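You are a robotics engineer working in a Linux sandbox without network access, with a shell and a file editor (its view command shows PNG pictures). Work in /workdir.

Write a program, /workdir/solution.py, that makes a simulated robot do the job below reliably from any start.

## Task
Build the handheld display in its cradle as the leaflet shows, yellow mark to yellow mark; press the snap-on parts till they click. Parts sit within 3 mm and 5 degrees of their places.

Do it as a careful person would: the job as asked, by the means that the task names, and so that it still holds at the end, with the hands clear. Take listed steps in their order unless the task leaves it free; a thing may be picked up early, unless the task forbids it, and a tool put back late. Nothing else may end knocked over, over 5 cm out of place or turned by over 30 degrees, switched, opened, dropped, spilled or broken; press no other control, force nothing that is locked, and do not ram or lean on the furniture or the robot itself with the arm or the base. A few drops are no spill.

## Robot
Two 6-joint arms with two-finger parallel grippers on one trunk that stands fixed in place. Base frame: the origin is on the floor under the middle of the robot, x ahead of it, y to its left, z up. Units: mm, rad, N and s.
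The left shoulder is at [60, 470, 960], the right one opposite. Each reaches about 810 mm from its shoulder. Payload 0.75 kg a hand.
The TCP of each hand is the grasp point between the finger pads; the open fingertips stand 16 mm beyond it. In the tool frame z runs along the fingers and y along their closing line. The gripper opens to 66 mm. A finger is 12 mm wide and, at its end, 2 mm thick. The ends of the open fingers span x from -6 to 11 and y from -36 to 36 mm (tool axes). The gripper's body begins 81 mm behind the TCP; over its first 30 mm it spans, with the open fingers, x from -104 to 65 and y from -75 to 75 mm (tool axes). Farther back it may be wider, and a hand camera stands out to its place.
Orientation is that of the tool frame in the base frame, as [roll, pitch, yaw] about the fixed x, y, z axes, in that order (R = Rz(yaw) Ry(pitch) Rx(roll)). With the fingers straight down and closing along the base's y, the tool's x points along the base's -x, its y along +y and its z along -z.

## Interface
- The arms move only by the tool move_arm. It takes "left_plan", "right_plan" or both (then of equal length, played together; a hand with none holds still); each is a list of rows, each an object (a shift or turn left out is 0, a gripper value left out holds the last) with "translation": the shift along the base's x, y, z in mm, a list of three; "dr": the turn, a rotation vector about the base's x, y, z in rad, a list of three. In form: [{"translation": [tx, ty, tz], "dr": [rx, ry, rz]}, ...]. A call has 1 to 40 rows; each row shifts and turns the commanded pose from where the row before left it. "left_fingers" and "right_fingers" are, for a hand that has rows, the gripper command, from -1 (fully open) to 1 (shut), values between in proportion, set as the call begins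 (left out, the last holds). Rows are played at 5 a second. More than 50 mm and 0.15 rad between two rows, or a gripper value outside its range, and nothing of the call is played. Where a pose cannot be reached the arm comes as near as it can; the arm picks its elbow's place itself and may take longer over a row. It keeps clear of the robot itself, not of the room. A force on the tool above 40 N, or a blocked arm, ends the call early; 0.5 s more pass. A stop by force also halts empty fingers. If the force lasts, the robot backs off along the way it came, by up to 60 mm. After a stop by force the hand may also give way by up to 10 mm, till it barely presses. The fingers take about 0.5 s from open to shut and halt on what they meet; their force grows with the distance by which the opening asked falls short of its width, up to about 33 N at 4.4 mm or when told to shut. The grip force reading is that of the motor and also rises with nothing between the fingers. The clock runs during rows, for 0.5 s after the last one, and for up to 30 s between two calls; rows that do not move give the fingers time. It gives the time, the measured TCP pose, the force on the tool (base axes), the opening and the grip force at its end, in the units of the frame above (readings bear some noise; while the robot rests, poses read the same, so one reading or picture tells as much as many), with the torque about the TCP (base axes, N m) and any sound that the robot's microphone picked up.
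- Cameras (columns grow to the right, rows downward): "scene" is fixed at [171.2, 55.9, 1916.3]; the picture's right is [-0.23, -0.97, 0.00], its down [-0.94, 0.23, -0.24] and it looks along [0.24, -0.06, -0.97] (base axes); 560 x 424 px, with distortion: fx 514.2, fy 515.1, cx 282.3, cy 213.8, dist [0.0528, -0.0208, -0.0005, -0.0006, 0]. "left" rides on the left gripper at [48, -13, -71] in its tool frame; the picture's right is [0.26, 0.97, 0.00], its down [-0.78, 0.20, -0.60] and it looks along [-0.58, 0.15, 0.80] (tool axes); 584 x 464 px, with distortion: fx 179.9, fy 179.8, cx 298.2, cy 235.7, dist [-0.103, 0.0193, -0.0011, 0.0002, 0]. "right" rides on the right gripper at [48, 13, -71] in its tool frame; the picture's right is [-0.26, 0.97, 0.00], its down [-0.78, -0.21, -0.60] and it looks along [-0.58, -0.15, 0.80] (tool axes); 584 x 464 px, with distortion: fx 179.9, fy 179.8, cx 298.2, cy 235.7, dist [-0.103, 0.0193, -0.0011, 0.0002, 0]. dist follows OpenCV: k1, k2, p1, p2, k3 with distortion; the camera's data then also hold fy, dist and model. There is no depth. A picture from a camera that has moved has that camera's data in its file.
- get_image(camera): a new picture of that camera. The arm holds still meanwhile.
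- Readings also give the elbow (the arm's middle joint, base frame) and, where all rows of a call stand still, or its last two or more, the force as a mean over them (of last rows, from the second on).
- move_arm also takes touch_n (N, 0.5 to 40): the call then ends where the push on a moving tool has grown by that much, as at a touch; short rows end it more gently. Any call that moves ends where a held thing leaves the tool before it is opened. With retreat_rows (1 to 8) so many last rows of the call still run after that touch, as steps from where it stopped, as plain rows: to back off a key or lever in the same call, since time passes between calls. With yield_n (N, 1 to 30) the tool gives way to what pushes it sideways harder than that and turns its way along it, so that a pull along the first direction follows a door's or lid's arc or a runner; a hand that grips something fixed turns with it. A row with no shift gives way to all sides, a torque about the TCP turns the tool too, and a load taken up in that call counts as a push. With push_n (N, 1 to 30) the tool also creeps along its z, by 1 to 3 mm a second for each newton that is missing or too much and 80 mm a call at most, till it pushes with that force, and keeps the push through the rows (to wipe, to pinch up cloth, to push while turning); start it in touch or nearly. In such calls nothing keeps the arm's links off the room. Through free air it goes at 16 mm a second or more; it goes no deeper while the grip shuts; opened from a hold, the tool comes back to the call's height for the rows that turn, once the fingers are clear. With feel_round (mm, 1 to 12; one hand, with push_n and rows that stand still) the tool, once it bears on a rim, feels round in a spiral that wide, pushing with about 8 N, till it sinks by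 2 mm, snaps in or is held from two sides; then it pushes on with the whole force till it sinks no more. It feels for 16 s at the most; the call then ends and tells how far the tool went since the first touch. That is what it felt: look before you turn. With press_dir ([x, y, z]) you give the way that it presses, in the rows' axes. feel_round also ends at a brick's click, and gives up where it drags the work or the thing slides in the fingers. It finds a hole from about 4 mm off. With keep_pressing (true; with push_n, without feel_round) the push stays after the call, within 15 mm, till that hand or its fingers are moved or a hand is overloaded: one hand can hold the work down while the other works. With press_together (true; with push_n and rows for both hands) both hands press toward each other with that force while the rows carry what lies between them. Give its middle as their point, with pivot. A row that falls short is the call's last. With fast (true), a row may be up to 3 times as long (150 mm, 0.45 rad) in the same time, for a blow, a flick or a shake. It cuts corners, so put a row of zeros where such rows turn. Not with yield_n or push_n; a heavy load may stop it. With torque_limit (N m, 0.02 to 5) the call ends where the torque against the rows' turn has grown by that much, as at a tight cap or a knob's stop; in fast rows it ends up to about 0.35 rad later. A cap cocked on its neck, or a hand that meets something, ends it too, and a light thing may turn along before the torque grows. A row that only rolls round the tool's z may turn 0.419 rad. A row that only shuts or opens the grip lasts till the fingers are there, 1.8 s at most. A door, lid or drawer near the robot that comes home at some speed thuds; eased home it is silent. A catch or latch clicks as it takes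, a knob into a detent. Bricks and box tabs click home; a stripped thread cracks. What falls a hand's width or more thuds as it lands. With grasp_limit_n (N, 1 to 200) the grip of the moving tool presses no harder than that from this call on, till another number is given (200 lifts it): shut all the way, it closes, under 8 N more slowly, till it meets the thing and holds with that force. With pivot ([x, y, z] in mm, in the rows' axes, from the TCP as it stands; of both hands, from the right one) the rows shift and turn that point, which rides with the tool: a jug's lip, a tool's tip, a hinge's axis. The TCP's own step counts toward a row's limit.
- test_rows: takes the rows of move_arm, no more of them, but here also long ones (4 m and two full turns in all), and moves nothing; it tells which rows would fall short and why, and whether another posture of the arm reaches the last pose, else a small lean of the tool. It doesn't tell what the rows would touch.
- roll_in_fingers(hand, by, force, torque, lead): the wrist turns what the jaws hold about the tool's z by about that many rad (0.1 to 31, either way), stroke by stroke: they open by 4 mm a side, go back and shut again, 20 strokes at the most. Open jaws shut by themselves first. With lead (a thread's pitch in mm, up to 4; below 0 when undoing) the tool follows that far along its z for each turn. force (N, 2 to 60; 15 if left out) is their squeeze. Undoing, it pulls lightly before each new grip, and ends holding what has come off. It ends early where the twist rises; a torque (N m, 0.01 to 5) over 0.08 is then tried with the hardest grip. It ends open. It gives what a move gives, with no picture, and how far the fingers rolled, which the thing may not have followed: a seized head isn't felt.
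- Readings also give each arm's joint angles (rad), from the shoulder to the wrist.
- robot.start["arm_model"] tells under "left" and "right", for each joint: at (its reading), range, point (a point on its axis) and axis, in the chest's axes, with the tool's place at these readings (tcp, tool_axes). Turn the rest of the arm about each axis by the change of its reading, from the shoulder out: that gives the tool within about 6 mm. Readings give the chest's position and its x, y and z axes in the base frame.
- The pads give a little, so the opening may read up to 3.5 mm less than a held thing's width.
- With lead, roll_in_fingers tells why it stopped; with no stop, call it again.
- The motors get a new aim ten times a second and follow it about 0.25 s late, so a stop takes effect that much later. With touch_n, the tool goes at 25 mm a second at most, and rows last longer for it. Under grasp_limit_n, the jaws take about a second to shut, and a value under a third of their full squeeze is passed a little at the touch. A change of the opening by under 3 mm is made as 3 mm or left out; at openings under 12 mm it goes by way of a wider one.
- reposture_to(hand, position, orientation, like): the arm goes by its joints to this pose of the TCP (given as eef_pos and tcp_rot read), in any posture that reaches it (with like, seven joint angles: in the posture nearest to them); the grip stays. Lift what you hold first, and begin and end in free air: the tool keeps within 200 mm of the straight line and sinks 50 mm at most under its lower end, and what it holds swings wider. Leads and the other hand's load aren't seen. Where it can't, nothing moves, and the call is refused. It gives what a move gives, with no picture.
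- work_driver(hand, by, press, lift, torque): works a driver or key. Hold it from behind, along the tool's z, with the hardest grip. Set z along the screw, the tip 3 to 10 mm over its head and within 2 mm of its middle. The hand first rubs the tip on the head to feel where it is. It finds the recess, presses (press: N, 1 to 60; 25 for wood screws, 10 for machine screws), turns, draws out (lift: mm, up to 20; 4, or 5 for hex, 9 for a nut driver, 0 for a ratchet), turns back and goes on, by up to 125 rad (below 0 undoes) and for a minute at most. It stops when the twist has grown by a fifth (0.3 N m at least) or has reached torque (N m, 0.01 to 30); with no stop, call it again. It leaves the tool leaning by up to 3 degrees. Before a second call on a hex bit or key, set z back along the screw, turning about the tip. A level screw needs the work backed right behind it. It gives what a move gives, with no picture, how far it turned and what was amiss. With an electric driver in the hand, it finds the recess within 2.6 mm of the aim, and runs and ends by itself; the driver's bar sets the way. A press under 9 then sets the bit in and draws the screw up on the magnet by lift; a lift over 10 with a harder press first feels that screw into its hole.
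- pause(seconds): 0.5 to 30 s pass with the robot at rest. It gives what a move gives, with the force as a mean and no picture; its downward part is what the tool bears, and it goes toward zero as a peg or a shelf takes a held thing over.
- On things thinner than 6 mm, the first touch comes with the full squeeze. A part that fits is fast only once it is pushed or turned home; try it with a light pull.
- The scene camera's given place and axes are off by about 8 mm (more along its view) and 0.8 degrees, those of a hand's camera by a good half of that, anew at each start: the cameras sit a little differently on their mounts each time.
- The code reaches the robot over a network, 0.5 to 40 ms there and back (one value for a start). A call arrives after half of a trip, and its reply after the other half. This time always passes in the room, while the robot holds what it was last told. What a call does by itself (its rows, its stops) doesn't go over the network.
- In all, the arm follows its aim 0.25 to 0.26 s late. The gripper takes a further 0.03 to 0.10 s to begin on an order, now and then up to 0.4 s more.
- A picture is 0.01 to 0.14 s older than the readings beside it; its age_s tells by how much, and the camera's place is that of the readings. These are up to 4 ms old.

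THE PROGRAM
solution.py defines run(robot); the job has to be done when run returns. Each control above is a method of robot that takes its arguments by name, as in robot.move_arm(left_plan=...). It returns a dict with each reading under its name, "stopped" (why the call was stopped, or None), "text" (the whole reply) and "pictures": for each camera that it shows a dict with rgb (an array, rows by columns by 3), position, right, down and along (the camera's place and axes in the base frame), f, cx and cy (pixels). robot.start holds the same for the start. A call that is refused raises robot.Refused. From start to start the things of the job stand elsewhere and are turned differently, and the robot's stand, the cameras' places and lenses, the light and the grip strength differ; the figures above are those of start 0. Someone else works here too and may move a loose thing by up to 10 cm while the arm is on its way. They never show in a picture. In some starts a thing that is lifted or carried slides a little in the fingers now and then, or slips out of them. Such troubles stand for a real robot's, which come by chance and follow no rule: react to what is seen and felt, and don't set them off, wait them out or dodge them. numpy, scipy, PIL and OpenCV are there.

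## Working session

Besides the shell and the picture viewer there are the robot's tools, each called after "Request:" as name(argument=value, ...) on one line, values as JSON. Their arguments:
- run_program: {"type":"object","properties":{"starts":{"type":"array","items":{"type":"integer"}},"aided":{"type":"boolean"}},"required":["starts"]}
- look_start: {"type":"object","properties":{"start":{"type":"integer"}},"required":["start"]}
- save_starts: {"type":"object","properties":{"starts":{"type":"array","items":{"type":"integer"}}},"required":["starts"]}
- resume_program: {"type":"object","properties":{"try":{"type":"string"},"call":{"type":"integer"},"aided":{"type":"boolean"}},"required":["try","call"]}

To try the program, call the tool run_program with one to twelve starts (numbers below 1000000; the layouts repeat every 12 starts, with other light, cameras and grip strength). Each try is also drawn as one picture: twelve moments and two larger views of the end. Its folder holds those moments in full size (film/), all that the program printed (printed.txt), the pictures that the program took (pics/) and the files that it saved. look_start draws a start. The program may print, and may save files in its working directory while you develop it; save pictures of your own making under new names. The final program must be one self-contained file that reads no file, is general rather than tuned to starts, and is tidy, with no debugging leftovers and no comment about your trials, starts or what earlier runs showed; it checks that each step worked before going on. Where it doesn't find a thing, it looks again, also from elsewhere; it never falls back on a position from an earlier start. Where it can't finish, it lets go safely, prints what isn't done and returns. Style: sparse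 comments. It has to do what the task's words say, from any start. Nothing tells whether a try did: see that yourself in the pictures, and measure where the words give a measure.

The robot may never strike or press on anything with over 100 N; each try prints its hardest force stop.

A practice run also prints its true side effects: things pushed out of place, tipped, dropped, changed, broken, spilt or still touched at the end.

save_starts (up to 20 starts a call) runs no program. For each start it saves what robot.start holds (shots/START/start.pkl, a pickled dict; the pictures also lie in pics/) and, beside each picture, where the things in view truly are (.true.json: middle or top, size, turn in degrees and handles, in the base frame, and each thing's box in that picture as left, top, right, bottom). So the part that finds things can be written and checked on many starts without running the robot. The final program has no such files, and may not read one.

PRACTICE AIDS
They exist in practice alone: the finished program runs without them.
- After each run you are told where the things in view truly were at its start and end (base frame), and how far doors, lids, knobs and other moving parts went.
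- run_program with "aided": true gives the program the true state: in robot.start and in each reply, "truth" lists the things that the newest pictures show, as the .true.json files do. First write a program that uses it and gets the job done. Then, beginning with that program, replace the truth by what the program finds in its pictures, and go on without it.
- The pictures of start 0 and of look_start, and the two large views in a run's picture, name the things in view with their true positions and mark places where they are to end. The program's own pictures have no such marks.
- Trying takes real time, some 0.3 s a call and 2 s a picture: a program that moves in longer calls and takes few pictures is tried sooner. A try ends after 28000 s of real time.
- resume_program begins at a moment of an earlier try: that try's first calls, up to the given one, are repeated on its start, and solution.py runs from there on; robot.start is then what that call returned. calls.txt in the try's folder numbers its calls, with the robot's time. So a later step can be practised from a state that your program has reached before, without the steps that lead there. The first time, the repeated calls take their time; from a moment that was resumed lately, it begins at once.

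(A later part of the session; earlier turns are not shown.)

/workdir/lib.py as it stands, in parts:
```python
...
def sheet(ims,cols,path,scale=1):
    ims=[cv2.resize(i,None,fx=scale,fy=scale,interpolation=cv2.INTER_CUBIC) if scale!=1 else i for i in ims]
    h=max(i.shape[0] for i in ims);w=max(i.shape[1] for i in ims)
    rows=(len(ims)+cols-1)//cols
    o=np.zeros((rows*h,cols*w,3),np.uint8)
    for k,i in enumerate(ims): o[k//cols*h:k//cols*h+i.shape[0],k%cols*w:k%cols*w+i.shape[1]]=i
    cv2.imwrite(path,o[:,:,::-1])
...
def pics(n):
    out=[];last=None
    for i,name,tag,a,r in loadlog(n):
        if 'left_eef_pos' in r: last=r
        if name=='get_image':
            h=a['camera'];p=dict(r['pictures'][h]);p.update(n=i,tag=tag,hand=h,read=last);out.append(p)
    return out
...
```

```bash
cd /workdir && cat src/d_vision.py devtools.py
```

```text
# ---------------------------------------------------------------- fitting models to pictures

class View:
    """A picture, its lens and the best known pose of its camera."""
    lenses = {}

    def __init__(self, picture, T=None):
        self.rgb = np.asarray(picture["rgb"], np.float32)
        self.f = np.array([picture["f"], picture.get("fy", picture["f"])])
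        self.c = np.array([picture["cx"], picture["cy"]])
        self.dist = np.array(picture.get("dist", [0] * 5), float)
        self.size = np.array(self.rgb.shape[1::-1])
        axes = np.array([picture["right"], picture["down"], picture["along"]], float).T
        self.T = pose(picture["position"], Rotation.from_matrix(axes).as_matrix()) if T is None else T
        self.hidden = np.zeros(self.rgb.shape[:2], np.uint8)
        self.blurred = {}

    def pixels(self, q):
        z = np.maximum(q[..., 2], 0.2 * norm(q[..., :2]) + 1e-6)
        x, y = q[..., 0] / z, q[..., 1] / z
        k1, k2, p1, p2, k3 = self.dist
        r = x * x + y * y
        gain = 1 + r * (k1 + r * (k2 + r * k3))
        return np.stack([x * gain + 2 * p1 * x * y + p2 * (r + 2 * x * x),
                         y * gain + 2 * p2 * x * y + p1 * (r + 2 * y * y)], -1) * self.f + self.c

    def project(self, pts):
        return self.pixels(apply(inv(self.T), pts))

    def rays(self, uv):
        key = (*self.f, *self.c, *self.dist)
        if key not in self.lenses:
            grid = np.stack(np.meshgrid(*map(np.arange, self.size)), -1).reshape(-1, 1, 2).astype(np.float32)
            K = np.array([[self.f[0], 0, self.c[0]], [0, self.f[1], self.c[1]], [0, 0, 1]])
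            xy = cv2.undistortPointsIter(grid, K, self.dist, None, None, (cv2.TERM_CRITERIA_COUNT, 30, 0))
            self.lenses[key] = xy.reshape(*self.size[::-1], 2)
        xy = lookup(self.lenses[key], uv).astype(float)
        d = np.concatenate([xy, np.ones_like(xy[..., :1])], -1) @ self.T[:3, :3].T
        return d / norm(d)[..., None]

    def shows(self, uv, margin=3):
        inside = ((uv > margin) & (uv < self.size - 1 - margin)).all(-1)
        return inside & (lookup(self.hidden, uv, cv2.INTER_NEAREST) == 0)

    def image(self, scale):
        if scale not in self.blurred:
            self.blurred[scale] = cv2.GaussianBlur(self.rgb, (0, 0), 0.6 * scale) if scale > 1 else self.rgb
        return self.blurred[scale]


def lookup(image, uv, mode=cv2.INTER_LINEAR):
    pts = np.asarray(uv, np.float32).reshape(-1, 2)
    padded = np.vstack([pts, np.zeros((1024 - len(pts) % 1024, 2), np.float32)]).reshape(-1, 1024, 2)
    out = cv2.remap(image, padded, None, mode, borderMode=cv2.BORDER_REPLICATE)
    return out.reshape(-1, *image.shape[2:])[:len(pts)].reshape(*np.shape(uv)[:-1], *image.shape[2:])


class Edges:
    """The visible edge points of the bodies in `group`, each with the colour profile expected across it."""
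    TAPS = np.arange(-3.25, 3.3, 0.5)

    def __init__(self, view, group, others=(), scale=1, most=900):
        self.view, self.scale, eye = view, scale, view.T[:3, 3]
        parts = []
        for index, (shape, T) in enumerate(group):
            sight = shape.pts - apply(inv(T), eye)
            k = np.flatnonzero(shape.sharp | ((shape.n0 * sight).sum(1) * (shape.n1 * sight).sum(1) < 0))
            parts.append(np.c_[apply(T, shape.pts[k]), shape.along[k] @ T[:3, :3].T, np.full(len(k), index), k])
        parts = np.vstack(parts)
        parts = parts[view.shows(view.project(parts[:, :3]), 4 * scale)]
        scene = [*group, *others]
        sight = parts[:, :3] - eye
        parts = parts[cast(scene, eye, sight / norm(sight)[:, None])[0] > norm(sight) - 0.7]
        uv = view.project(parts[:, :3])
        tangent = (view.project(parts[:, :3] + 0.01 * parts[:, 3:6]) - uv) * 100
        length = norm(tangent) + 1e-6
        spacing = max(2.0 * scale, length.sum() / most)
        keep = np.diff(np.cumsum(np.minimum(length / spacing, 1)) // 1, prepend=0) > 0
        parts, uv, tangent = parts[keep], uv[keep], (tangent / length[:, None])[keep]
        normal = tangent[:, ::-1] * [1, -1]

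        taps = uv[:, None] + normal[:, None] * self.TAPS[:, None] * scale
        depth, colour, owner = cast(scene, eye, view.rays(taps).reshape(-1, 3))
        depth, owner = depth.reshape(-1, 14), owner.reshape(-1, 14)
        far = norm(parts[:, :3] - eye)[:, None]
        own = ((owner == parts[:, 6:7]) & (np.abs(depth - far) < 0.03 * scale * far))[:, 6:8].any(1)
        covered = ((owner >= len(group)) & (depth < far - 1)).any(1) | ~view.shows(taps, 0).all(1)
        colour = colour.reshape(-1, 14, 3)
        step = norm(colour[:, 7] - colour[:, 6])
        slope = gaussian_filter1d(np.diff(colour, axis=1), 1.7, axis=1, mode="constant")
        k = own & ~covered & (step > 8)
        self.pts, self.source = parts[k, :3], parts[k, 6:].astype(int)
        self.uv, self.normal, self.tangent, self.slope = uv[k], normal[k], tangent[k], slope[k]
        self.contrast = np.sqrt((self.slope ** 2).sum((1, 2)))
        self.weight = self.contrast / (self.contrast + 6)

    def response(self, reach):
        """How well each profile matches the picture at shifts of half a scaled pixel, within +-reach steps."""
        along = np.arange(-reach - 6.5, reach + 7) * 0.5 * self.scale
        line = self.uv[:, None] + self.normal[:, None] * along[:, None]
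        image = self.view.image(self.scale)
        seen = sum(lookup(image, line + self.tangent[:, None] * k * self.scale) for k in (-0.8, 0, 0.8)) / 3
        seen = sliding_window_view(np.diff(seen, axis=1), 13, axis=1)
        window = np.exp(-0.5 * (np.arange(-6, 7) / 4.0) ** 2).astype(np.float32)
        match = np.einsum("nscw,nwc->ns", seen, (self.slope * window[:, None]).astype(np.float32))
        energy = np.einsum("nscw,w->ns", seen * seen, window)
        expected = np.sqrt(np.einsum("nwc,w->n", self.slope ** 2, window))[:, None]
        match = match / expected / np.sqrt(energy + 4 + (0.2 * expected) ** 2)
        return np.where(self.view.shows(line[:, 6:-7], 0), match, 0)

    def jacobian(self, frame):
        """Pixels across each edge for a small twist of the group in `frame`."""
        local = apply(inv(frame), self.pts)
        steps = np.diag([0.01] * 3 + [1e-4] * 3)
        return np.stack([((self.view.project(apply(frame @ twist(d), local)) - self.uv) * self.normal).sum(1) / d.sum()
                         for d in steps], 1)


def peaks(table, centre, width):
    """Per row: place (in steps from the middle) and height of the best peak near `centre`."""
    reach = table.shape[1] // 2
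    steps = np.arange(-reach, reach + 1)
    is_peak = np.zeros(table.shape, bool)
    is_peak[:, 1:-1] = (table[:, 1:-1] >= table[:, :-2]) & (table[:, 1:-1] > table[:, 2:])
    best = np.where(is_peak, table * np.exp(-0.5 * ((steps - centre[:, None]) / width) ** 2), 0).argmax(1)
    best, rows = np.clip(best, 1, 2 * reach - 1), np.arange(len(table))
    a, b, c = table[rows, best - 1], table[rows, best], table[rows, best + 1]
    return (best - reach + np.clip(0.5 * (a - c) / np.minimum(a - 2 * b + c, -1e-6), -1, 1),
            np.where(is_peak[rows, best], np.maximum(b, 0), 0))


def search(table, J, weight, spread, rng):
    """The twist within the prior `spread` that puts most edges on a response."""
    reach, rows = table.shape[1] // 2, np.arange(len(table))
    gain = np.pad(np.maximum(table, 0) ** 2 * weight[:, None], ((0, 0), (1, 1))) / weight.sum()
    gain, J = gaussian_filter1d(gain, 1.0, axis=1), (J @ spread).astype(np.float32)
    best = np.zeros((1, 6))
    for width in (1.1, 0.45, 0.2, 0.08):
        trial = np.vstack([best, best[rng.integers(len(best), size=1200)] + width * rng.standard_normal((1200, 6))])
        index = np.clip(np.rint(trial.astype(np.float32) @ J.T).astype(int) + reach + 1, 0, 2 * reach + 2)
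        best = trial[np.argsort(0.004 * (trial ** 2).sum(1) - gain[rows, index].sum(1))[:12]]
    return spread @ best[0]


class Fit:
    """Moves `group` as one body till its edges lie on the picture's.

    `spread` (6 sigmas, or a 6 x 6 root of a covariance) is the prior for a twist in `frame`.
    """

    def __init__(self, view, group, frame, spread, others=(), scales=(2, 1, 1)):
        spread = np.diag(spread) if np.ndim(spread) == 1 else np.asarray(spread)
        prior = np.linalg.inv(spread @ spread.T + np.diag([1e-6] * 3 + [1e-10] * 3))
        self.frame, self.score, self.count, self.info = frame, 0.0, 0, np.zeros((6, 6))
        rng = np.random.default_rng(0)
        for stage, scale in enumerate(scales):
            move = self.frame @ inv(frame)
            edges = Edges(view, [(s, move @ T) for s, T in group], others, scale, 350 if scale > 1 else 800)
            self.count = len(edges.pts)
            if self.count < 5:
                self.score, self.info = 0.0, np.zeros((6, 6))
                break
            J = edges.jacobian(self.frame) * 2 / scale
            reach = int(np.clip(2.6 * norm(J @ spread).max(), 8, 40)) if stage == 0 else 8
            table = edges.response(reach)
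            d = search(table, J, edges.weight, spread, rng) if stage == 0 else np.zeros(6)
            so_far = untwist(inv(frame) @ self.frame)
            trust = min(1.0, 60 / self.count)
            for width in (3.0, 2.5, 2.0, 1.5, 1.5):
                at, height = peaks(table, J @ d, 1.5 * width)
                w = edges.weight * height ** 2 / (1 + ((at - J @ d) / width) ** 2) ** 2
                self.info = (J.T * w) @ J * trust
                d = np.linalg.solve(self.info + prior, (J.T * w) @ at * trust - prior @ so_far)
            self.frame = self.frame @ twist(d)
            self.edges, self.miss, self.used = edges, (at - J @ d) * scale / 2, w
            self.agree = height * np.exp(-0.5 * (self.miss / (0.9 * scale)) ** 2)
            self.score = float(self.agree @ edges.weight / edges.weight.sum())
        self.move = self.frame @ inv(frame)
        self.sigma = np.sqrt(np.diag(np.linalg.inv(self.info + prior)))


from lib import *
import os
def load(*names,extra=''):
    g={}
    for n in names:
        f=glob.glob('/workdir/src/%s_*.py'%n)[0]
        exec(compile(open(f).read(),f,'exec'),g)
    return g
def overlay(view,fits,s=3,box=None,gamma=0.8,pad=25):
    pts=[(f.edges.view.project(f.edges.pts) if 0 else f.edges.uv,f.edges.normal,f.miss,f.agree) for f in fits if f.count>=5]
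    A=np.vstack([p[0] for p in pts]) if pts else np.array([[0,0],[583,463]])
    if box is None: box=(*np.maximum(A.min(0)-pad,0).astype(int),*np.minimum(A.max(0)+pad,view.size).astype(int))
    im=crop(view.rgb.astype(np.uint8),*box,s,gamma,0).copy()
    for uv,n,m,a in pts:
        for u,nn,mm,aa in zip(uv,n,m,a):
            p=((u-box[:2]+.5)*s-.5)
            cv2.circle(im,tuple((p*8).astype(int).tolist()),8,(0,255,0) if aa>.5 else (255,255,0) if aa>.25 else (255,0,255),-1,cv2.LINE_AA,3)
    return im
def render(G,view,scene,box=(0,0,584,464),s=1):
    xs=box[0]+(np.arange(int((box[2]-box[0])*s))+.5)/s-.5; ys=box[1]+(np.arange(int((box[3]-box[1])*s))+.5)/s-.5
    uv=np.stack(np.meshgrid(xs,ys),-1)
    d,c,o=G['cast'](scene,view.T[:3,3],view.rays(uv).reshape(-1,3))
    return c.reshape(len(ys),len(xs),3).clip(0,255).astype(np.uint8)
def rectify(G,view,T,z,x0,x1,y0,y1,s=6,gamma=0.8,grid=10):
    xs=np.arange(x0,x1,1/s);ys=np.arange(y1,y0,-1/s)
    X,Y=np.meshgrid(xs,ys);P=G['apply'](T,np.stack([X,Y,np.full(X.shape,z)],-1))
    uv=view.project(P).astype(np.float32)
    im=cv2.remap(view.rgb,uv,None,cv2.INTER_CUBIC).clip(0,255)
    im=(255*(im/255)**gamma).astype(np.uint8)
    for x in range(int(np.ceil(x0/grid))*grid,int(x1)+1,grid):
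        for y in range(int(np.ceil(y0/grid))*grid,int(y1)+1,grid): cv2.circle(im,(int(round((x-x0)*s)),int(round((y1-y)*s))),1,(255,0,255),-1)
        cv2.putText(im,str(x),(int((x-x0)*s)-8,10),0,.35,(255,255,0))
    for y in range(int(np.ceil(y0/grid))*grid,int(y1)+1,grid): cv2.putText(im,str(y),(0,int((y1-y)*s)+4),0,.35,(255,255,0))
    return im
def dimfit(G,build,D,free,obs,iters=4,prior=1.5,first=(4,2,1,1),verbose=True):
    """obs: dicts with view, frame, spread, key, arg; build(D,arg)->[(shape,T in frame)]; obs with equal key share frame"""
    D=dict(D);D0=dict(D);inv=G['inv']
    for o in obs: o.setdefault('frame0',o['frame'].copy())
    for it in range(iters):
        cache={}
        def B(name,arg):
            k=(name,repr(arg))
            if k not in cache: cache[k]=build(D if name is None else dict(D,**{name:D[name]+1e-3}),arg)
            return cache[k]
        acc={}
        for o in obs:
            arg=o.get('arg');grp=B(None,arg)
            fresh='fit' not in o
            f=G['Fit'](o['view'],[(s,o['frame']@T) for s,T in grp],o['frame'],o['spread'] if fresh else np.minimum(o['spread'],[1,1,1,.01,.01,.01]),o.get('others',()),first if fresh else (1,1))
            o['fit']=f
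            if f.count<10 or f.score<o.get('min',0.25): continue
            o['frame']=f.frame
            e=f.edges;J=e.jacobian(f.frame);Jp=np.zeros((len(J),len(free)))
            def px(g):
                P=np.zeros((len(J),3))
                for i,(s,T) in enumerate(g):
                    k=e.source[:,0]==i
                    if len(s.pts)!=len(grp[i][0].pts): return None
                    P[k]=G['apply'](f.frame@T,s.pts[e.source[k,1]])
                return (o['view'].project(P)*e.normal).sum(1)
            p0=px(grp)
            for j,n in enumerate(free):
                p=px(B(n,arg))
                if p is not None and np.abs(p-p0).max()<0.1: Jp[:,j]=(p-p0)/1e-3
            A=np.c_[J,Jp];w=f.used*0.5
            r=f.miss+J@G['untwist'](inv(o['frame0'])@f.frame)
            a=acc.setdefault(o.get('key',id(o)),[np.diag(np.r_[1/np.array(o['spread'])**2,np.zeros(len(free))]),0])
            a[0]=a[0]+(A.T*w)@A;a[1]=a[1]+(A.T*w)@r
        H=np.eye(len(free))/prior**2;b=np.array([D0[n]-D[n] for n in free])/prior**2
        for Hk,bk in acc.values():
            S=Hk[6:,:6]@np.linalg.inv(Hk[:6,:6]);H=H+Hk[6:,6:]-S@Hk[:6,6:];b=b+bk[6:]-S@bk[:6]
        d=np.linalg.solve(H,b) if free else [];sd=np.sqrt(np.diag(np.linalg.inv(H))) if free else []
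        for n,x in zip(free,d): D[n]+=float(np.clip(x,-1.5,1.5))
        if verbose and it in(0,iters-1): print('scores',' '.join('%.2f'%o['fit'].score for o in obs))
    print(', '.join('%s=%.2f(%.2f)'%(n,D[n],s) for n,s in zip(free,sd)))
    return D
```

```bash
cd /workdir && cat lib.py devlog.py kin.py exp4.py fing2.py
```

```text
import numpy as np, cv2, json, pickle
from scipy.spatial.transform import Rotation as Rot
def loadcam(p):
    d=json.load(open(p.replace('.png','.json')))
    d['rgb']=cv2.imread(p)[:,:,::-1].copy()
    return d
def KD(c):
    return np.array([[c['f'],0,c['cx']],[0,c['fy'],c['cy']],[0,0,1.]]),np.array(c['dist'],float)
def camR(c):
    return np.array([c['right'],c['down'],c['along']],float).T
def ray(c,uv):
    K,D=KD(c)
    p=cv2.undistortPointsIter(np.array(uv,float).reshape(-1,1,2),K,D,None,None,(cv2.TERM_CRITERIA_COUNT,50,0)).reshape(-1,2)
    return np.c_[p,np.ones(len(p))]@camR(c).T
def onz(c,uv,z):
    r=ray(c,uv);o=np.array(c['position'])
    return o+r*((z-o[2])/r[:,2])[:,None]
def proj(c,P):
    K,D=KD(c)
    q=(np.array(P,float).reshape(-1,3)-np.array(c['position']))@camR(c)
    return cv2.projectPoints(q,np.zeros(3),np.zeros(3),K,D)[0].reshape(-1,2)
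import glob
def rundir(n):
    return sorted(glob.glob('/workdir/runs/%03d_*'%n))[0] if isinstance(n,int) else n
def loadlog(n):
    out=[]
    with open(rundir(n)+'/log.pkl','rb') as f:
        while True:
            try: out.append(pickle.load(f))
            except Exception: break
    return out
def Rm(rpy): return Rot.from_euler('xyz',rpy).as_matrix()
def sheet(ims,cols,path,scale=1):
    ims=[cv2.resize(i,None,fx=scale,fy=scale,interpolation=cv2.INTER_CUBIC) if scale!=1 else i for i in ims]
    h=max(i.shape[0] for i in ims);w=max(i.shape[1] for i in ims)
    rows=(len(ims)+cols-1)//cols
    o=np.zeros((rows*h,cols*w,3),np.uint8)
    for k,i in enumerate(ims): o[k//cols*h:k//cols*h+i.shape[0],k%cols*w:k%cols*w+i.shape[1]]=i
    cv2.imwrite(path,o[:,:,::-1])
def plot(panels,path,W=1500,H=170):
    cols=[(0,0,200),(200,0,0),(0,140,0),(0,140,200),(160,0,160),(90,90,90)]
    out=[]
    for P in panels:
        im=np.full((H,W,3),255,np.uint8)
        P=[np.array(s,float) for s in P]; P=[np.c_[np.arange(len(s)),s] if s.ndim==1 else s for s in P]
        A=np.vstack(P);lo=np.nanmin(A,0);hi=np.nanmax(A,0)+1e-9
        f=lambda s:np.c_[50+(s[:,0]-lo[0])/(hi[0]-lo[0])*(W-60),H-8-(s[:,1]-lo[1])/(hi[1]-lo[1])*(H-16)]
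        st=10**np.floor(np.log10((hi[1]-lo[1])/2.0));st*= 1 if (hi[1]-lo[1])/st<8 else 2 if (hi[1]-lo[1])/st<14 else 5
        for v in np.arange(np.ceil(lo[1]/st)*st,hi[1],st):
            y=int(f(np.array([[0,v]]))[0,1]);cv2.line(im,(50,y),(W,y),(220,220,220));cv2.putText(im,'%g'%round(v,4),(2,y+4),0,0.4,(0,0,0))
        for s,c in zip(P,cols):
            q=f(s).astype(np.int32);cv2.polylines(im,[q],False,c,1,cv2.LINE_AA)
            for x in q: cv2.circle(im,tuple(map(int,x)),1,c,-1)
        im[-1]=0;out.append(im)
    cv2.imwrite(path,np.vstack(out))
def pics(n):
    out=[];last=None
    for i,name,tag,a,r in loadlog(n):
        if 'left_eef_pos' in r: last=r
        if name=='get_image':
            h=a['camera'];p=dict(r['pictures'][h]);p.update(n=i,tag=tag,hand=h,read=last);out.append(p)
    return out
def crop(im,x0,y0,x1,y1,s=3,gamma=1.0,grid=20):
    c=im[y0:y1,x0:x1]
    c=(255*(c/255.)**gamma).astype(np.uint8)
    c=cv2.resize(c,None,fx=s,fy=s,interpolation=cv2.INTER_CUBIC)
    if grid:
        for x in range(-(-x0//grid)*grid,x1,grid):
            X=int((x-x0+.5)*s);cv2.line(c,(X,0),(X,6),(255,255,0));cv2.putText(c,str(x),(X-10,17),0,.35,(255,255,0))
        for y in range(-(-y0//grid)*grid,y1,grid):
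            Y=int((y-y0+.5)*s);cv2.line(c,(0,Y),(6,Y),(255,255,0));cv2.putText(c,str(y),(8,Y+4),0,.35,(255,255,0))
    return c
import pickle as _pk
class Log:
    def __init__(s,robot):
        s.r=robot; s.start=robot.start; s.Refused=robot.Refused; s.f=open('log.pkl','wb'); s.n=0; s.tag=''
        s.put('start',{},robot.start)
    def put(s,name,k,r):
        _pk.dump((s.n,name,s.tag,k,r),s.f); s.f.flush(); s.n+=1
    def __getattr__(s,name):
        def call(**k):
            r=getattr(s.r,name)(**k); s.put(name,k,r); return r
        return call
import numpy as np
from scipy.spatial.transform import Rotation as Rot
IDX=[0,1,3,4,5,6]
class Kin:
    def __init__(s,start,h):
        m=start['arm_model'][h]
        o=np.array(start['chest position']); 
        s.at=np.array(m['at'])[IDX]; s.pt=np.array(m['point'])[IDX]+np.array([0,0,960.]); ax=np.array(m['axis'])[IDX]
        s.ax=ax/np.linalg.norm(ax,axis=1)[:,None]
        s.tcp=np.array(m['tcp'])+np.array([0,0,960.]); s.R=Rot.from_matrix(np.array(m['tool_axes']).T).as_matrix()
        s.rng=np.array(m['range'])[IDX]
    def fk(s,q,jac=False):
        R=np.eye(3);t=np.zeros(3);A=[];P=[]
        for i in range(6):
            A.append(R@s.ax[i]);P.append(R@s.pt[i]+t)
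            r=Rot.from_rotvec(s.ax[i]*(q[i]-s.at[i])).as_matrix()
            t=R@(s.pt[i]-r@s.pt[i])+t;R=R@r
        p=R@s.tcp+t
        if jac: return p,R@s.R,np.array([np.r_[np.cross(a,p-c),a] for a,c in zip(A,P)]).T
        return p,R@s.R
    def ik(s,p,R,q):
        q=np.array(q,float)
        for _ in range(30):
            p1,R1,J=s.fk(q,True)
            e=np.r_[p-p1,Rot.from_matrix(R@R1.T).as_rotvec()]
            d=np.linalg.solve(J,e); q+=d*min(1,0.3/np.abs(d).max()) if np.abs(d).max()>0 else 0
            if np.abs(d).max()<1e-7:break
        return q
def Rm(rpy): return Rot.from_euler('xyz',rpy).as_matrix()
DOWN=np.diag([-1.,1,-1])
def toolR(az,tilt):
    return Rot.from_euler('z',az+180,degrees=True).as_matrix()@Rot.from_euler('y',tilt,degrees=True).as_matrix()@DOWN
def run(robot):
    robot=Log(robot)
    S={'r':robot.start}
    K={h:Kin(robot.start,h) for h in('left','right')}
    def pose(h): return np.array(S['r'][h+'_eef_pos']),Rm(S['r'][h+'_tcp_rot'])
    C={}
    def rep(h,p,R):
        S['r']=robot.reposture_to(hand=h,position=list(map(float,p)),orientation=Rot.from_matrix(R).as_euler('xyz').tolist()); C[h]=(np.array(p,float),R)
    def goto(h,p,R,hold=0,**k):
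        p0,R0=C[h]
        d=np.array(p)-p0; w=Rot.from_matrix(R@R0.T).as_rotvec()
        n=int(max(np.linalg.norm(d)/40,np.linalg.norm(w)/0.14))+1
        r=robot.move_arm(**{h+'_plan':[{'translation':(d/n).tolist(),'dr':(w/n).tolist()}]*n+[{}]*hold},**k)
        S['r']=r; C[h]=(np.array(p,float),R)
        if 'reach' in r['text'] or r['stopped']: print(h,p,'REACH',r['stopped']); C[h]=pose(h)
        return r
    def look(h,tag,x,y,z,az,tilt,ztip,off=25):
        R=toolR(az,tilt)
        s=-1 if h=='left' else 1
        cam=R@np.array([48,13*s,-71]); tip=R@np.array([2,0,16])
        pz=ztip-tip[2]
        a=np.radians(36-off); d=R@np.array([-np.sin(a),-.15*s,np.cos(a)])
        c=np.array([x,y,z])-d*(z-(pz+cam[2]))/d[2]
        p=c-cam
        w=p-R[:,2]*200-np.array([60,-470*s,960])
        q=K[h].ik(p,R,np.array(S['r'][h+'_joint angles'])[IDX])
        if np.linalg.norm(w)>598 or abs(q[5])>3 or q[1]>1.2: print('skip',tag,az,tilt); return
        p0,R0=C[h]
        if p0[2]<p[2]+45: goto(h,[p0[0],p0[1],p[2]+60],R0)
        goto(h,p+[0,0,55],R)
        goto(h,p+[0,0,6],R,hold=1)
        robot.tag=tag
        robot.get_image(camera=h)
    rep('left',[300,350,950],toolR(-150,0))
    rep('right',[400,-300,950],toolR(180,0))
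    for az,tilt in ((-120,-12),(180,-12),(110,0),(75,22)):
        goto('right',[420,-300,880],toolR(az,tilt))
        look('right','shell',422,-255,750,az,tilt,778)
        look('right','shell',400,-165,750,az,tilt,778)
        look('right','cover',543,-265,762,az,tilt,778)
        look('right','cradle',500,-70,750,az,tilt,778)
        look('right','speaker',518,-354,750,az,tilt,775)
        look('right','battery',383,-391,750,az,tilt,775)
        look('right','small',635,-356,755,az,tilt,775)
    goto('right',[420,-300,900],toolR(75,22))
    for g in (-0.5,0,0.5,1,-1):
        robot.move_arm(right_plan=[{}]*2,right_fingers=g); robot.tag='fingers'; robot.get_image(camera='right')
    goto('right',[350,-500,950],toolR(120,0))
    for az,tilt in ((120,-12),(180,-12),(-110,0),(-75,22)):
        goto('left',[420,300,900],toolR(az,tilt))
        look('left','board',477,300,765,az,tilt,800)
        look('left','board',472,375,760,az,tilt,800)
        look('left','frame',479,196,765,az,tilt,795)
        look('left','screen',564,201,760,az,tilt,785)
        look('left','bezel',646,296,758,az,tilt,780)
        look('left','cradle',500,40,750,az,tilt,785)
    goto('left',[420,300,900],toolR(-75,22))
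    goto('left',[380,400,950],toolR(-150,0))
from devtools import *
import time
G=load('a','b','d');G.update(BENCH_Z=-1e5,BENCH=(40,130,120));globals().update({k:v for k,v in G.items() if not k.startswith('__')})
np.set_printoptions(precision=2,suppress=True,linewidth=200)
def build(D,w):
    def finger(s):
        y=lambda z:D['y0']+(16-z)*D['sl']/50
        o=lambda z:D['t0']+(16-z)*D['so']/50
        P=lambda x,z:[(x,s*y(z),z),(x,s*o(z),z)]
        c=(15,15,15)
        wedge=Solid(P(D['xf'],16)+P(D['xb'],16)+P(D['cx'],-40)+P(14,-50)+P(D['bx'],-50),c)
        bul=Solid([(x,s*yy,z) for x,z in disc(2*D['ur'],D['ux'],D['uz']) for yy in(6.5,D['uy']+(D['uz']-z)*D['us']/10)],c)
        heel=Solid([(x,s*yy,z) for x,z in [(D['bx'],-50),(D['hx'],-54.5),(-27,D['hz']),(-21,-58.8),(14,-58.8),(14,-50)] for yy in(6.5,25)],c,edges=False)
        base=Solid([(x,s*yy,z) for x in(-22,14) for yy in(6.7,26) for z in(-55,-85)],c,edges=False)
        return Shape([wedge,bul,heel,base],1.5)
    return [(finger(s),pose((0,s*w/2,0))) for s in(-1,1)]
D=dict(y0=0,sl=4.8,t0=1.5,so=19,xf=4.3,xb=-6,cx=15,bx=-29.8,ux=14.5,uz=-50.5,ur=8.6,uy=24.5,us=1.0,hx=-29.6,hz=-57)
def mount(h):
    s=1 if h=='right' else -1
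    return pose((48.3,13*s,-71.1),Rot.from_matrix(np.array([[-.2565*s,.9665,0],[-.775,-.206*s,-.597],[-.577,-.153*s,.802]]).T).as_matrix())
obs=[]
def add(p,h,w,key):
    F=pose((0,0,0),np.diag([1.,-1,-1]))
    v=View(p,F@mount(h)); v.hidden[385:]=1
    obs.append(dict(view=v,frame=F,spread=np.array([3.5,3.5,3.5,.005,.005,.005]),key=key,arg=w))
P=pics(8)
for i in range(28,33): add(P[i],'right',P[i]['read']['right_gripper_width'],'a')
for h in('left','right'):
    Q=[p for p in pics(5) if p['hand']==h]; add(dict(Q[0],rgb=np.mean([p['rgb'] for p in Q],0)),h,66,h)
for i in range(0,32):
    d=pickle.load(open(f'shots/{i}/start.pkl','rb'))
    for h in('left','right'): add(d['pictures'][h],h,66,(i,h))
t=time.time()
D=dimfit(G,build,D,[k for k in D if k not in('xf','hx','hz')],obs,5,prior=3,first=(4,2,1));print(time.time()-t)
M=np.array([untwist(inv(o['frame0'])@o['frame']) for o in obs[7:]])
print(M[::2].mean(0),M[1::2].mean(0),M.std(0),np.abs(M).max(0))
sheet([overlay(o['view'],[o['fit']],1.5,(0,150,584,400),.5) for o in obs[1:4:2]+obs[5:7]+sorted(obs,key=lambda o:o['fit'].score)[:2]],2,'tmp/a.png')
```

```bash
cd /workdir && ls start0/pics runs/003_start0/pics | head -60; python3 -c "
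from lib import *
P=pics(8)
sheet([P[i]['rgb'] for i in (0,7,14,21,15,22)],3,'tmp/a.png')
sheet([P[i]['rgb'] for i in (3,10,17,24,38,53)],3,'tmp/b.png')
"
```

```text
runs/003_start0/pics:
000_left.json
000_left.png
000_right.json
000_right.png
000_scene.json
000_scene.png
002_left.json
002_left.png
004_left.json
004_left.png
007_left.json
007_left.png
009_left.json
009_left.png
014_right.json
014_right.png
016_right.json
016_right.png
018_right.json
018_right.png
021_scene.json
021_scene.png

start0/pics:
000_left.json
000_left.png
000_right.json
000_right.png
000_scene.json
000_scene.png
```

View /workdir/tmp/a.png

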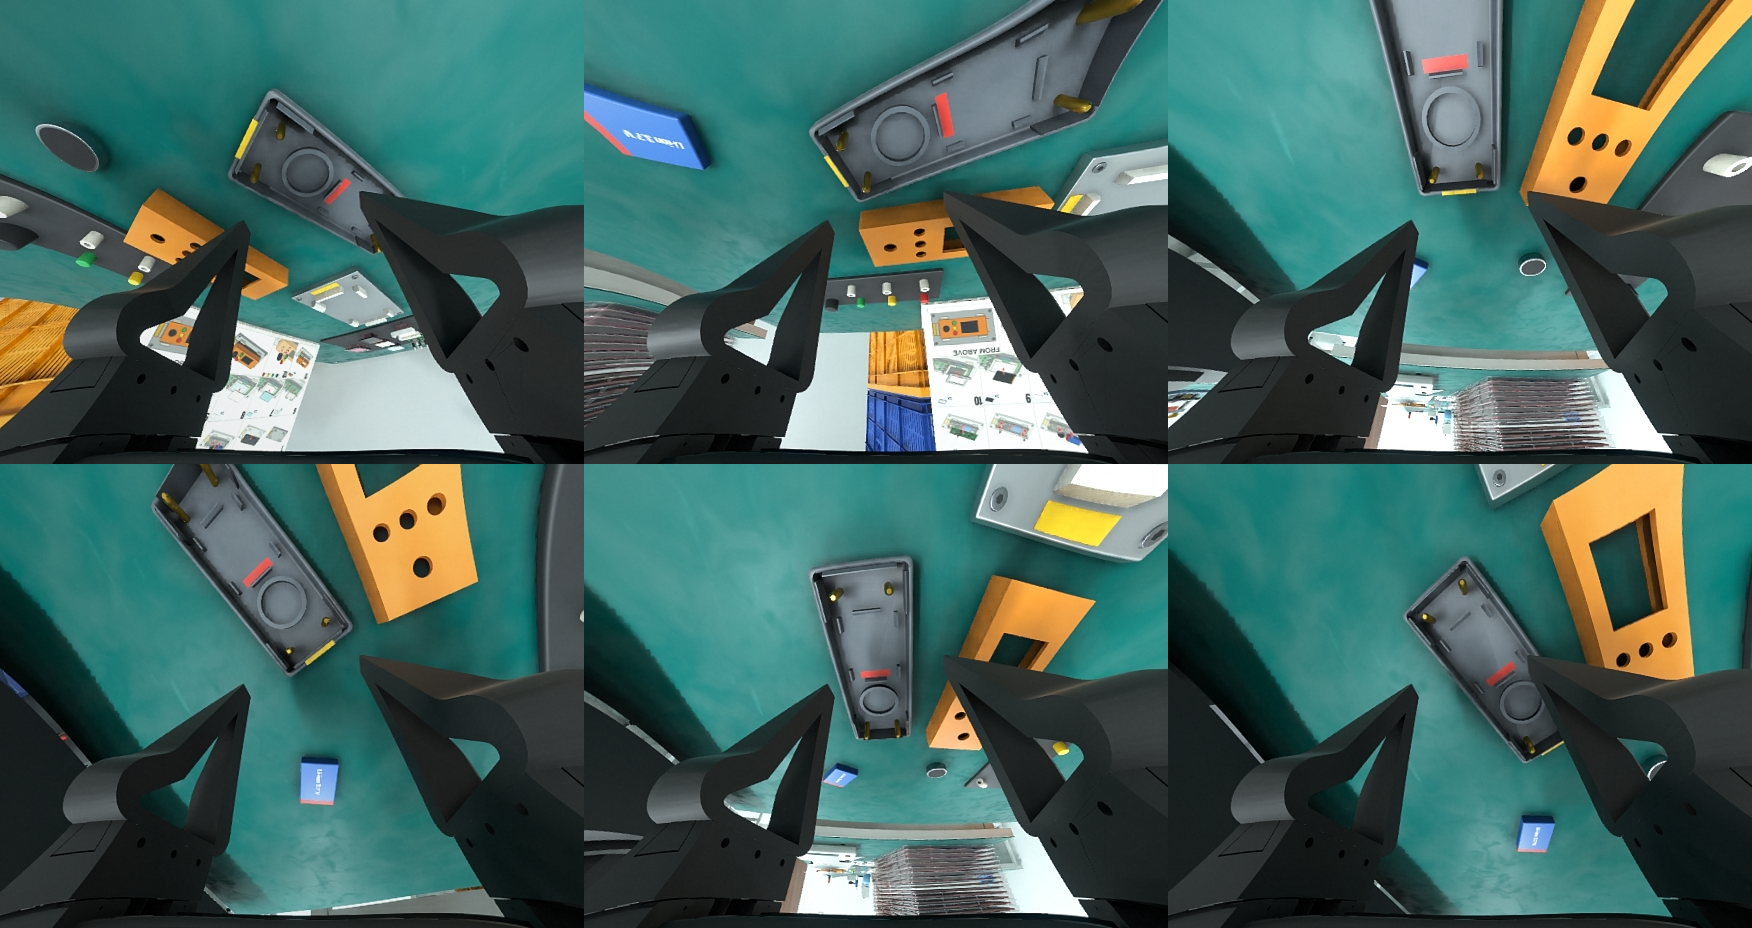

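View /workdir/tmp/b.png

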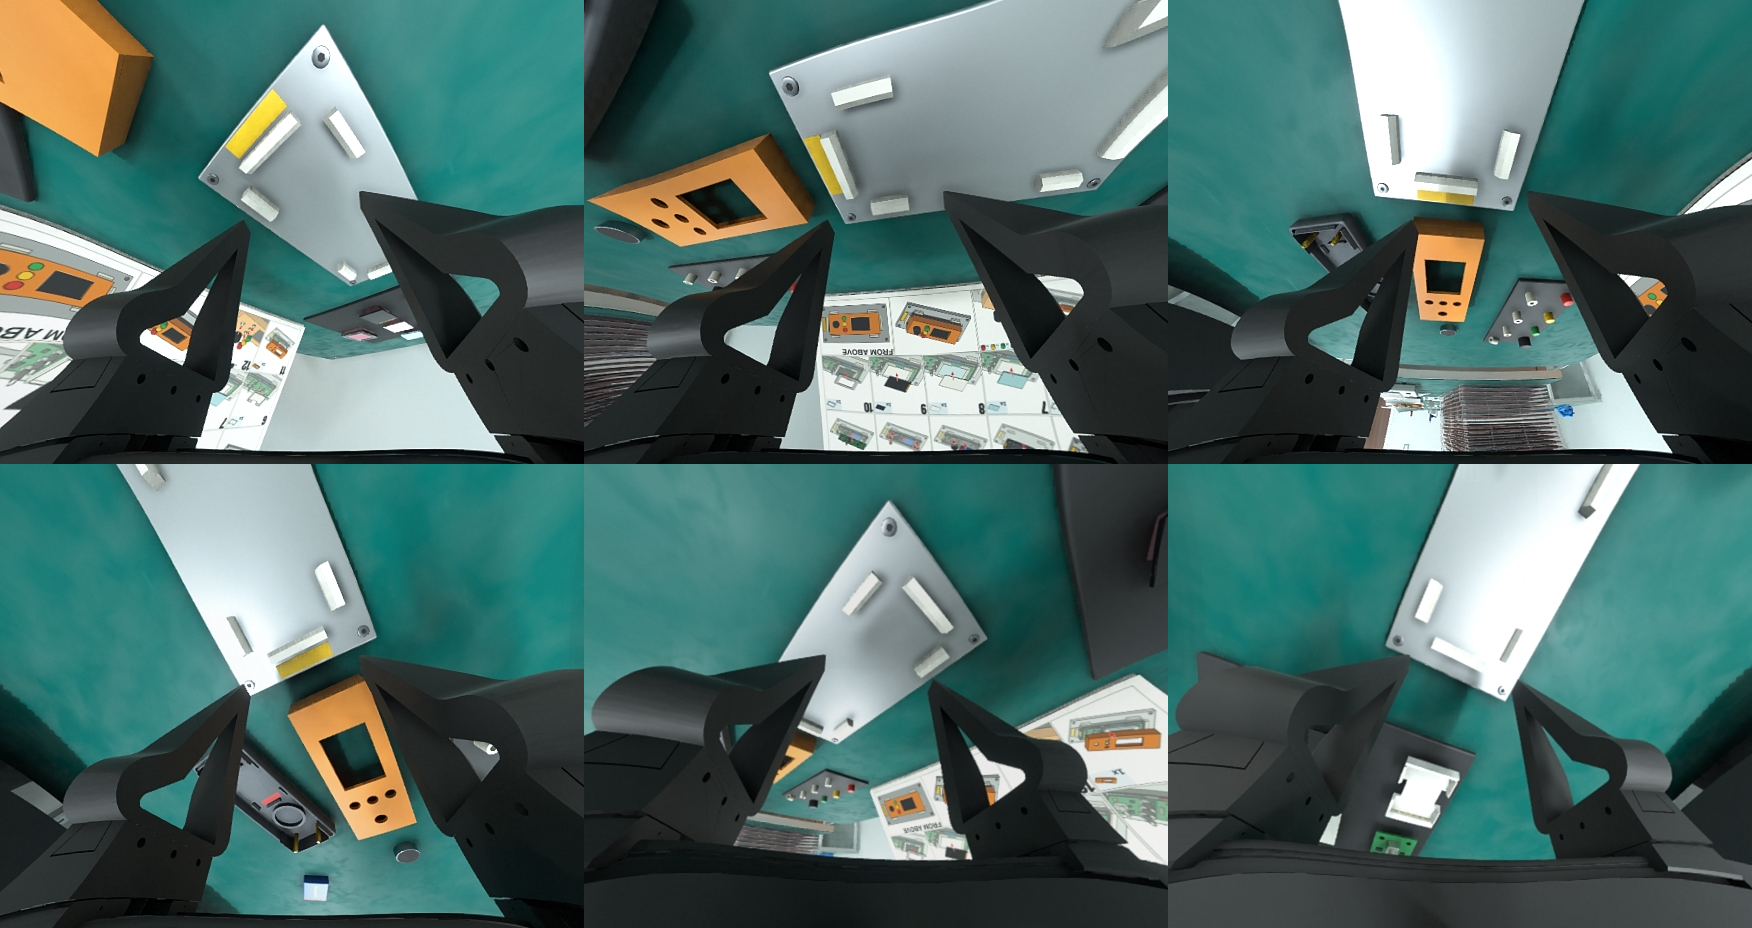

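```bash
cd /workdir && python3 -c "
from lib import *
P=pics(8)
sheet([P[i]['rgb'] for i in (33,34,39,40,44,45)],3,'tmp/a.png')
sheet([P[i]['rgb'] for i in (35,41,46,36,42,43)],3,'tmp/b.png')
ims=[cv2.imread('runs/003_start0/pics/%s.png'%n)[:,:,::-1] for n in ('002_left','004_left','007_left','009_left','014_right','016_right')]
sheet(ims,3,'tmp/c.png')
"
```

```text
(no output)
```

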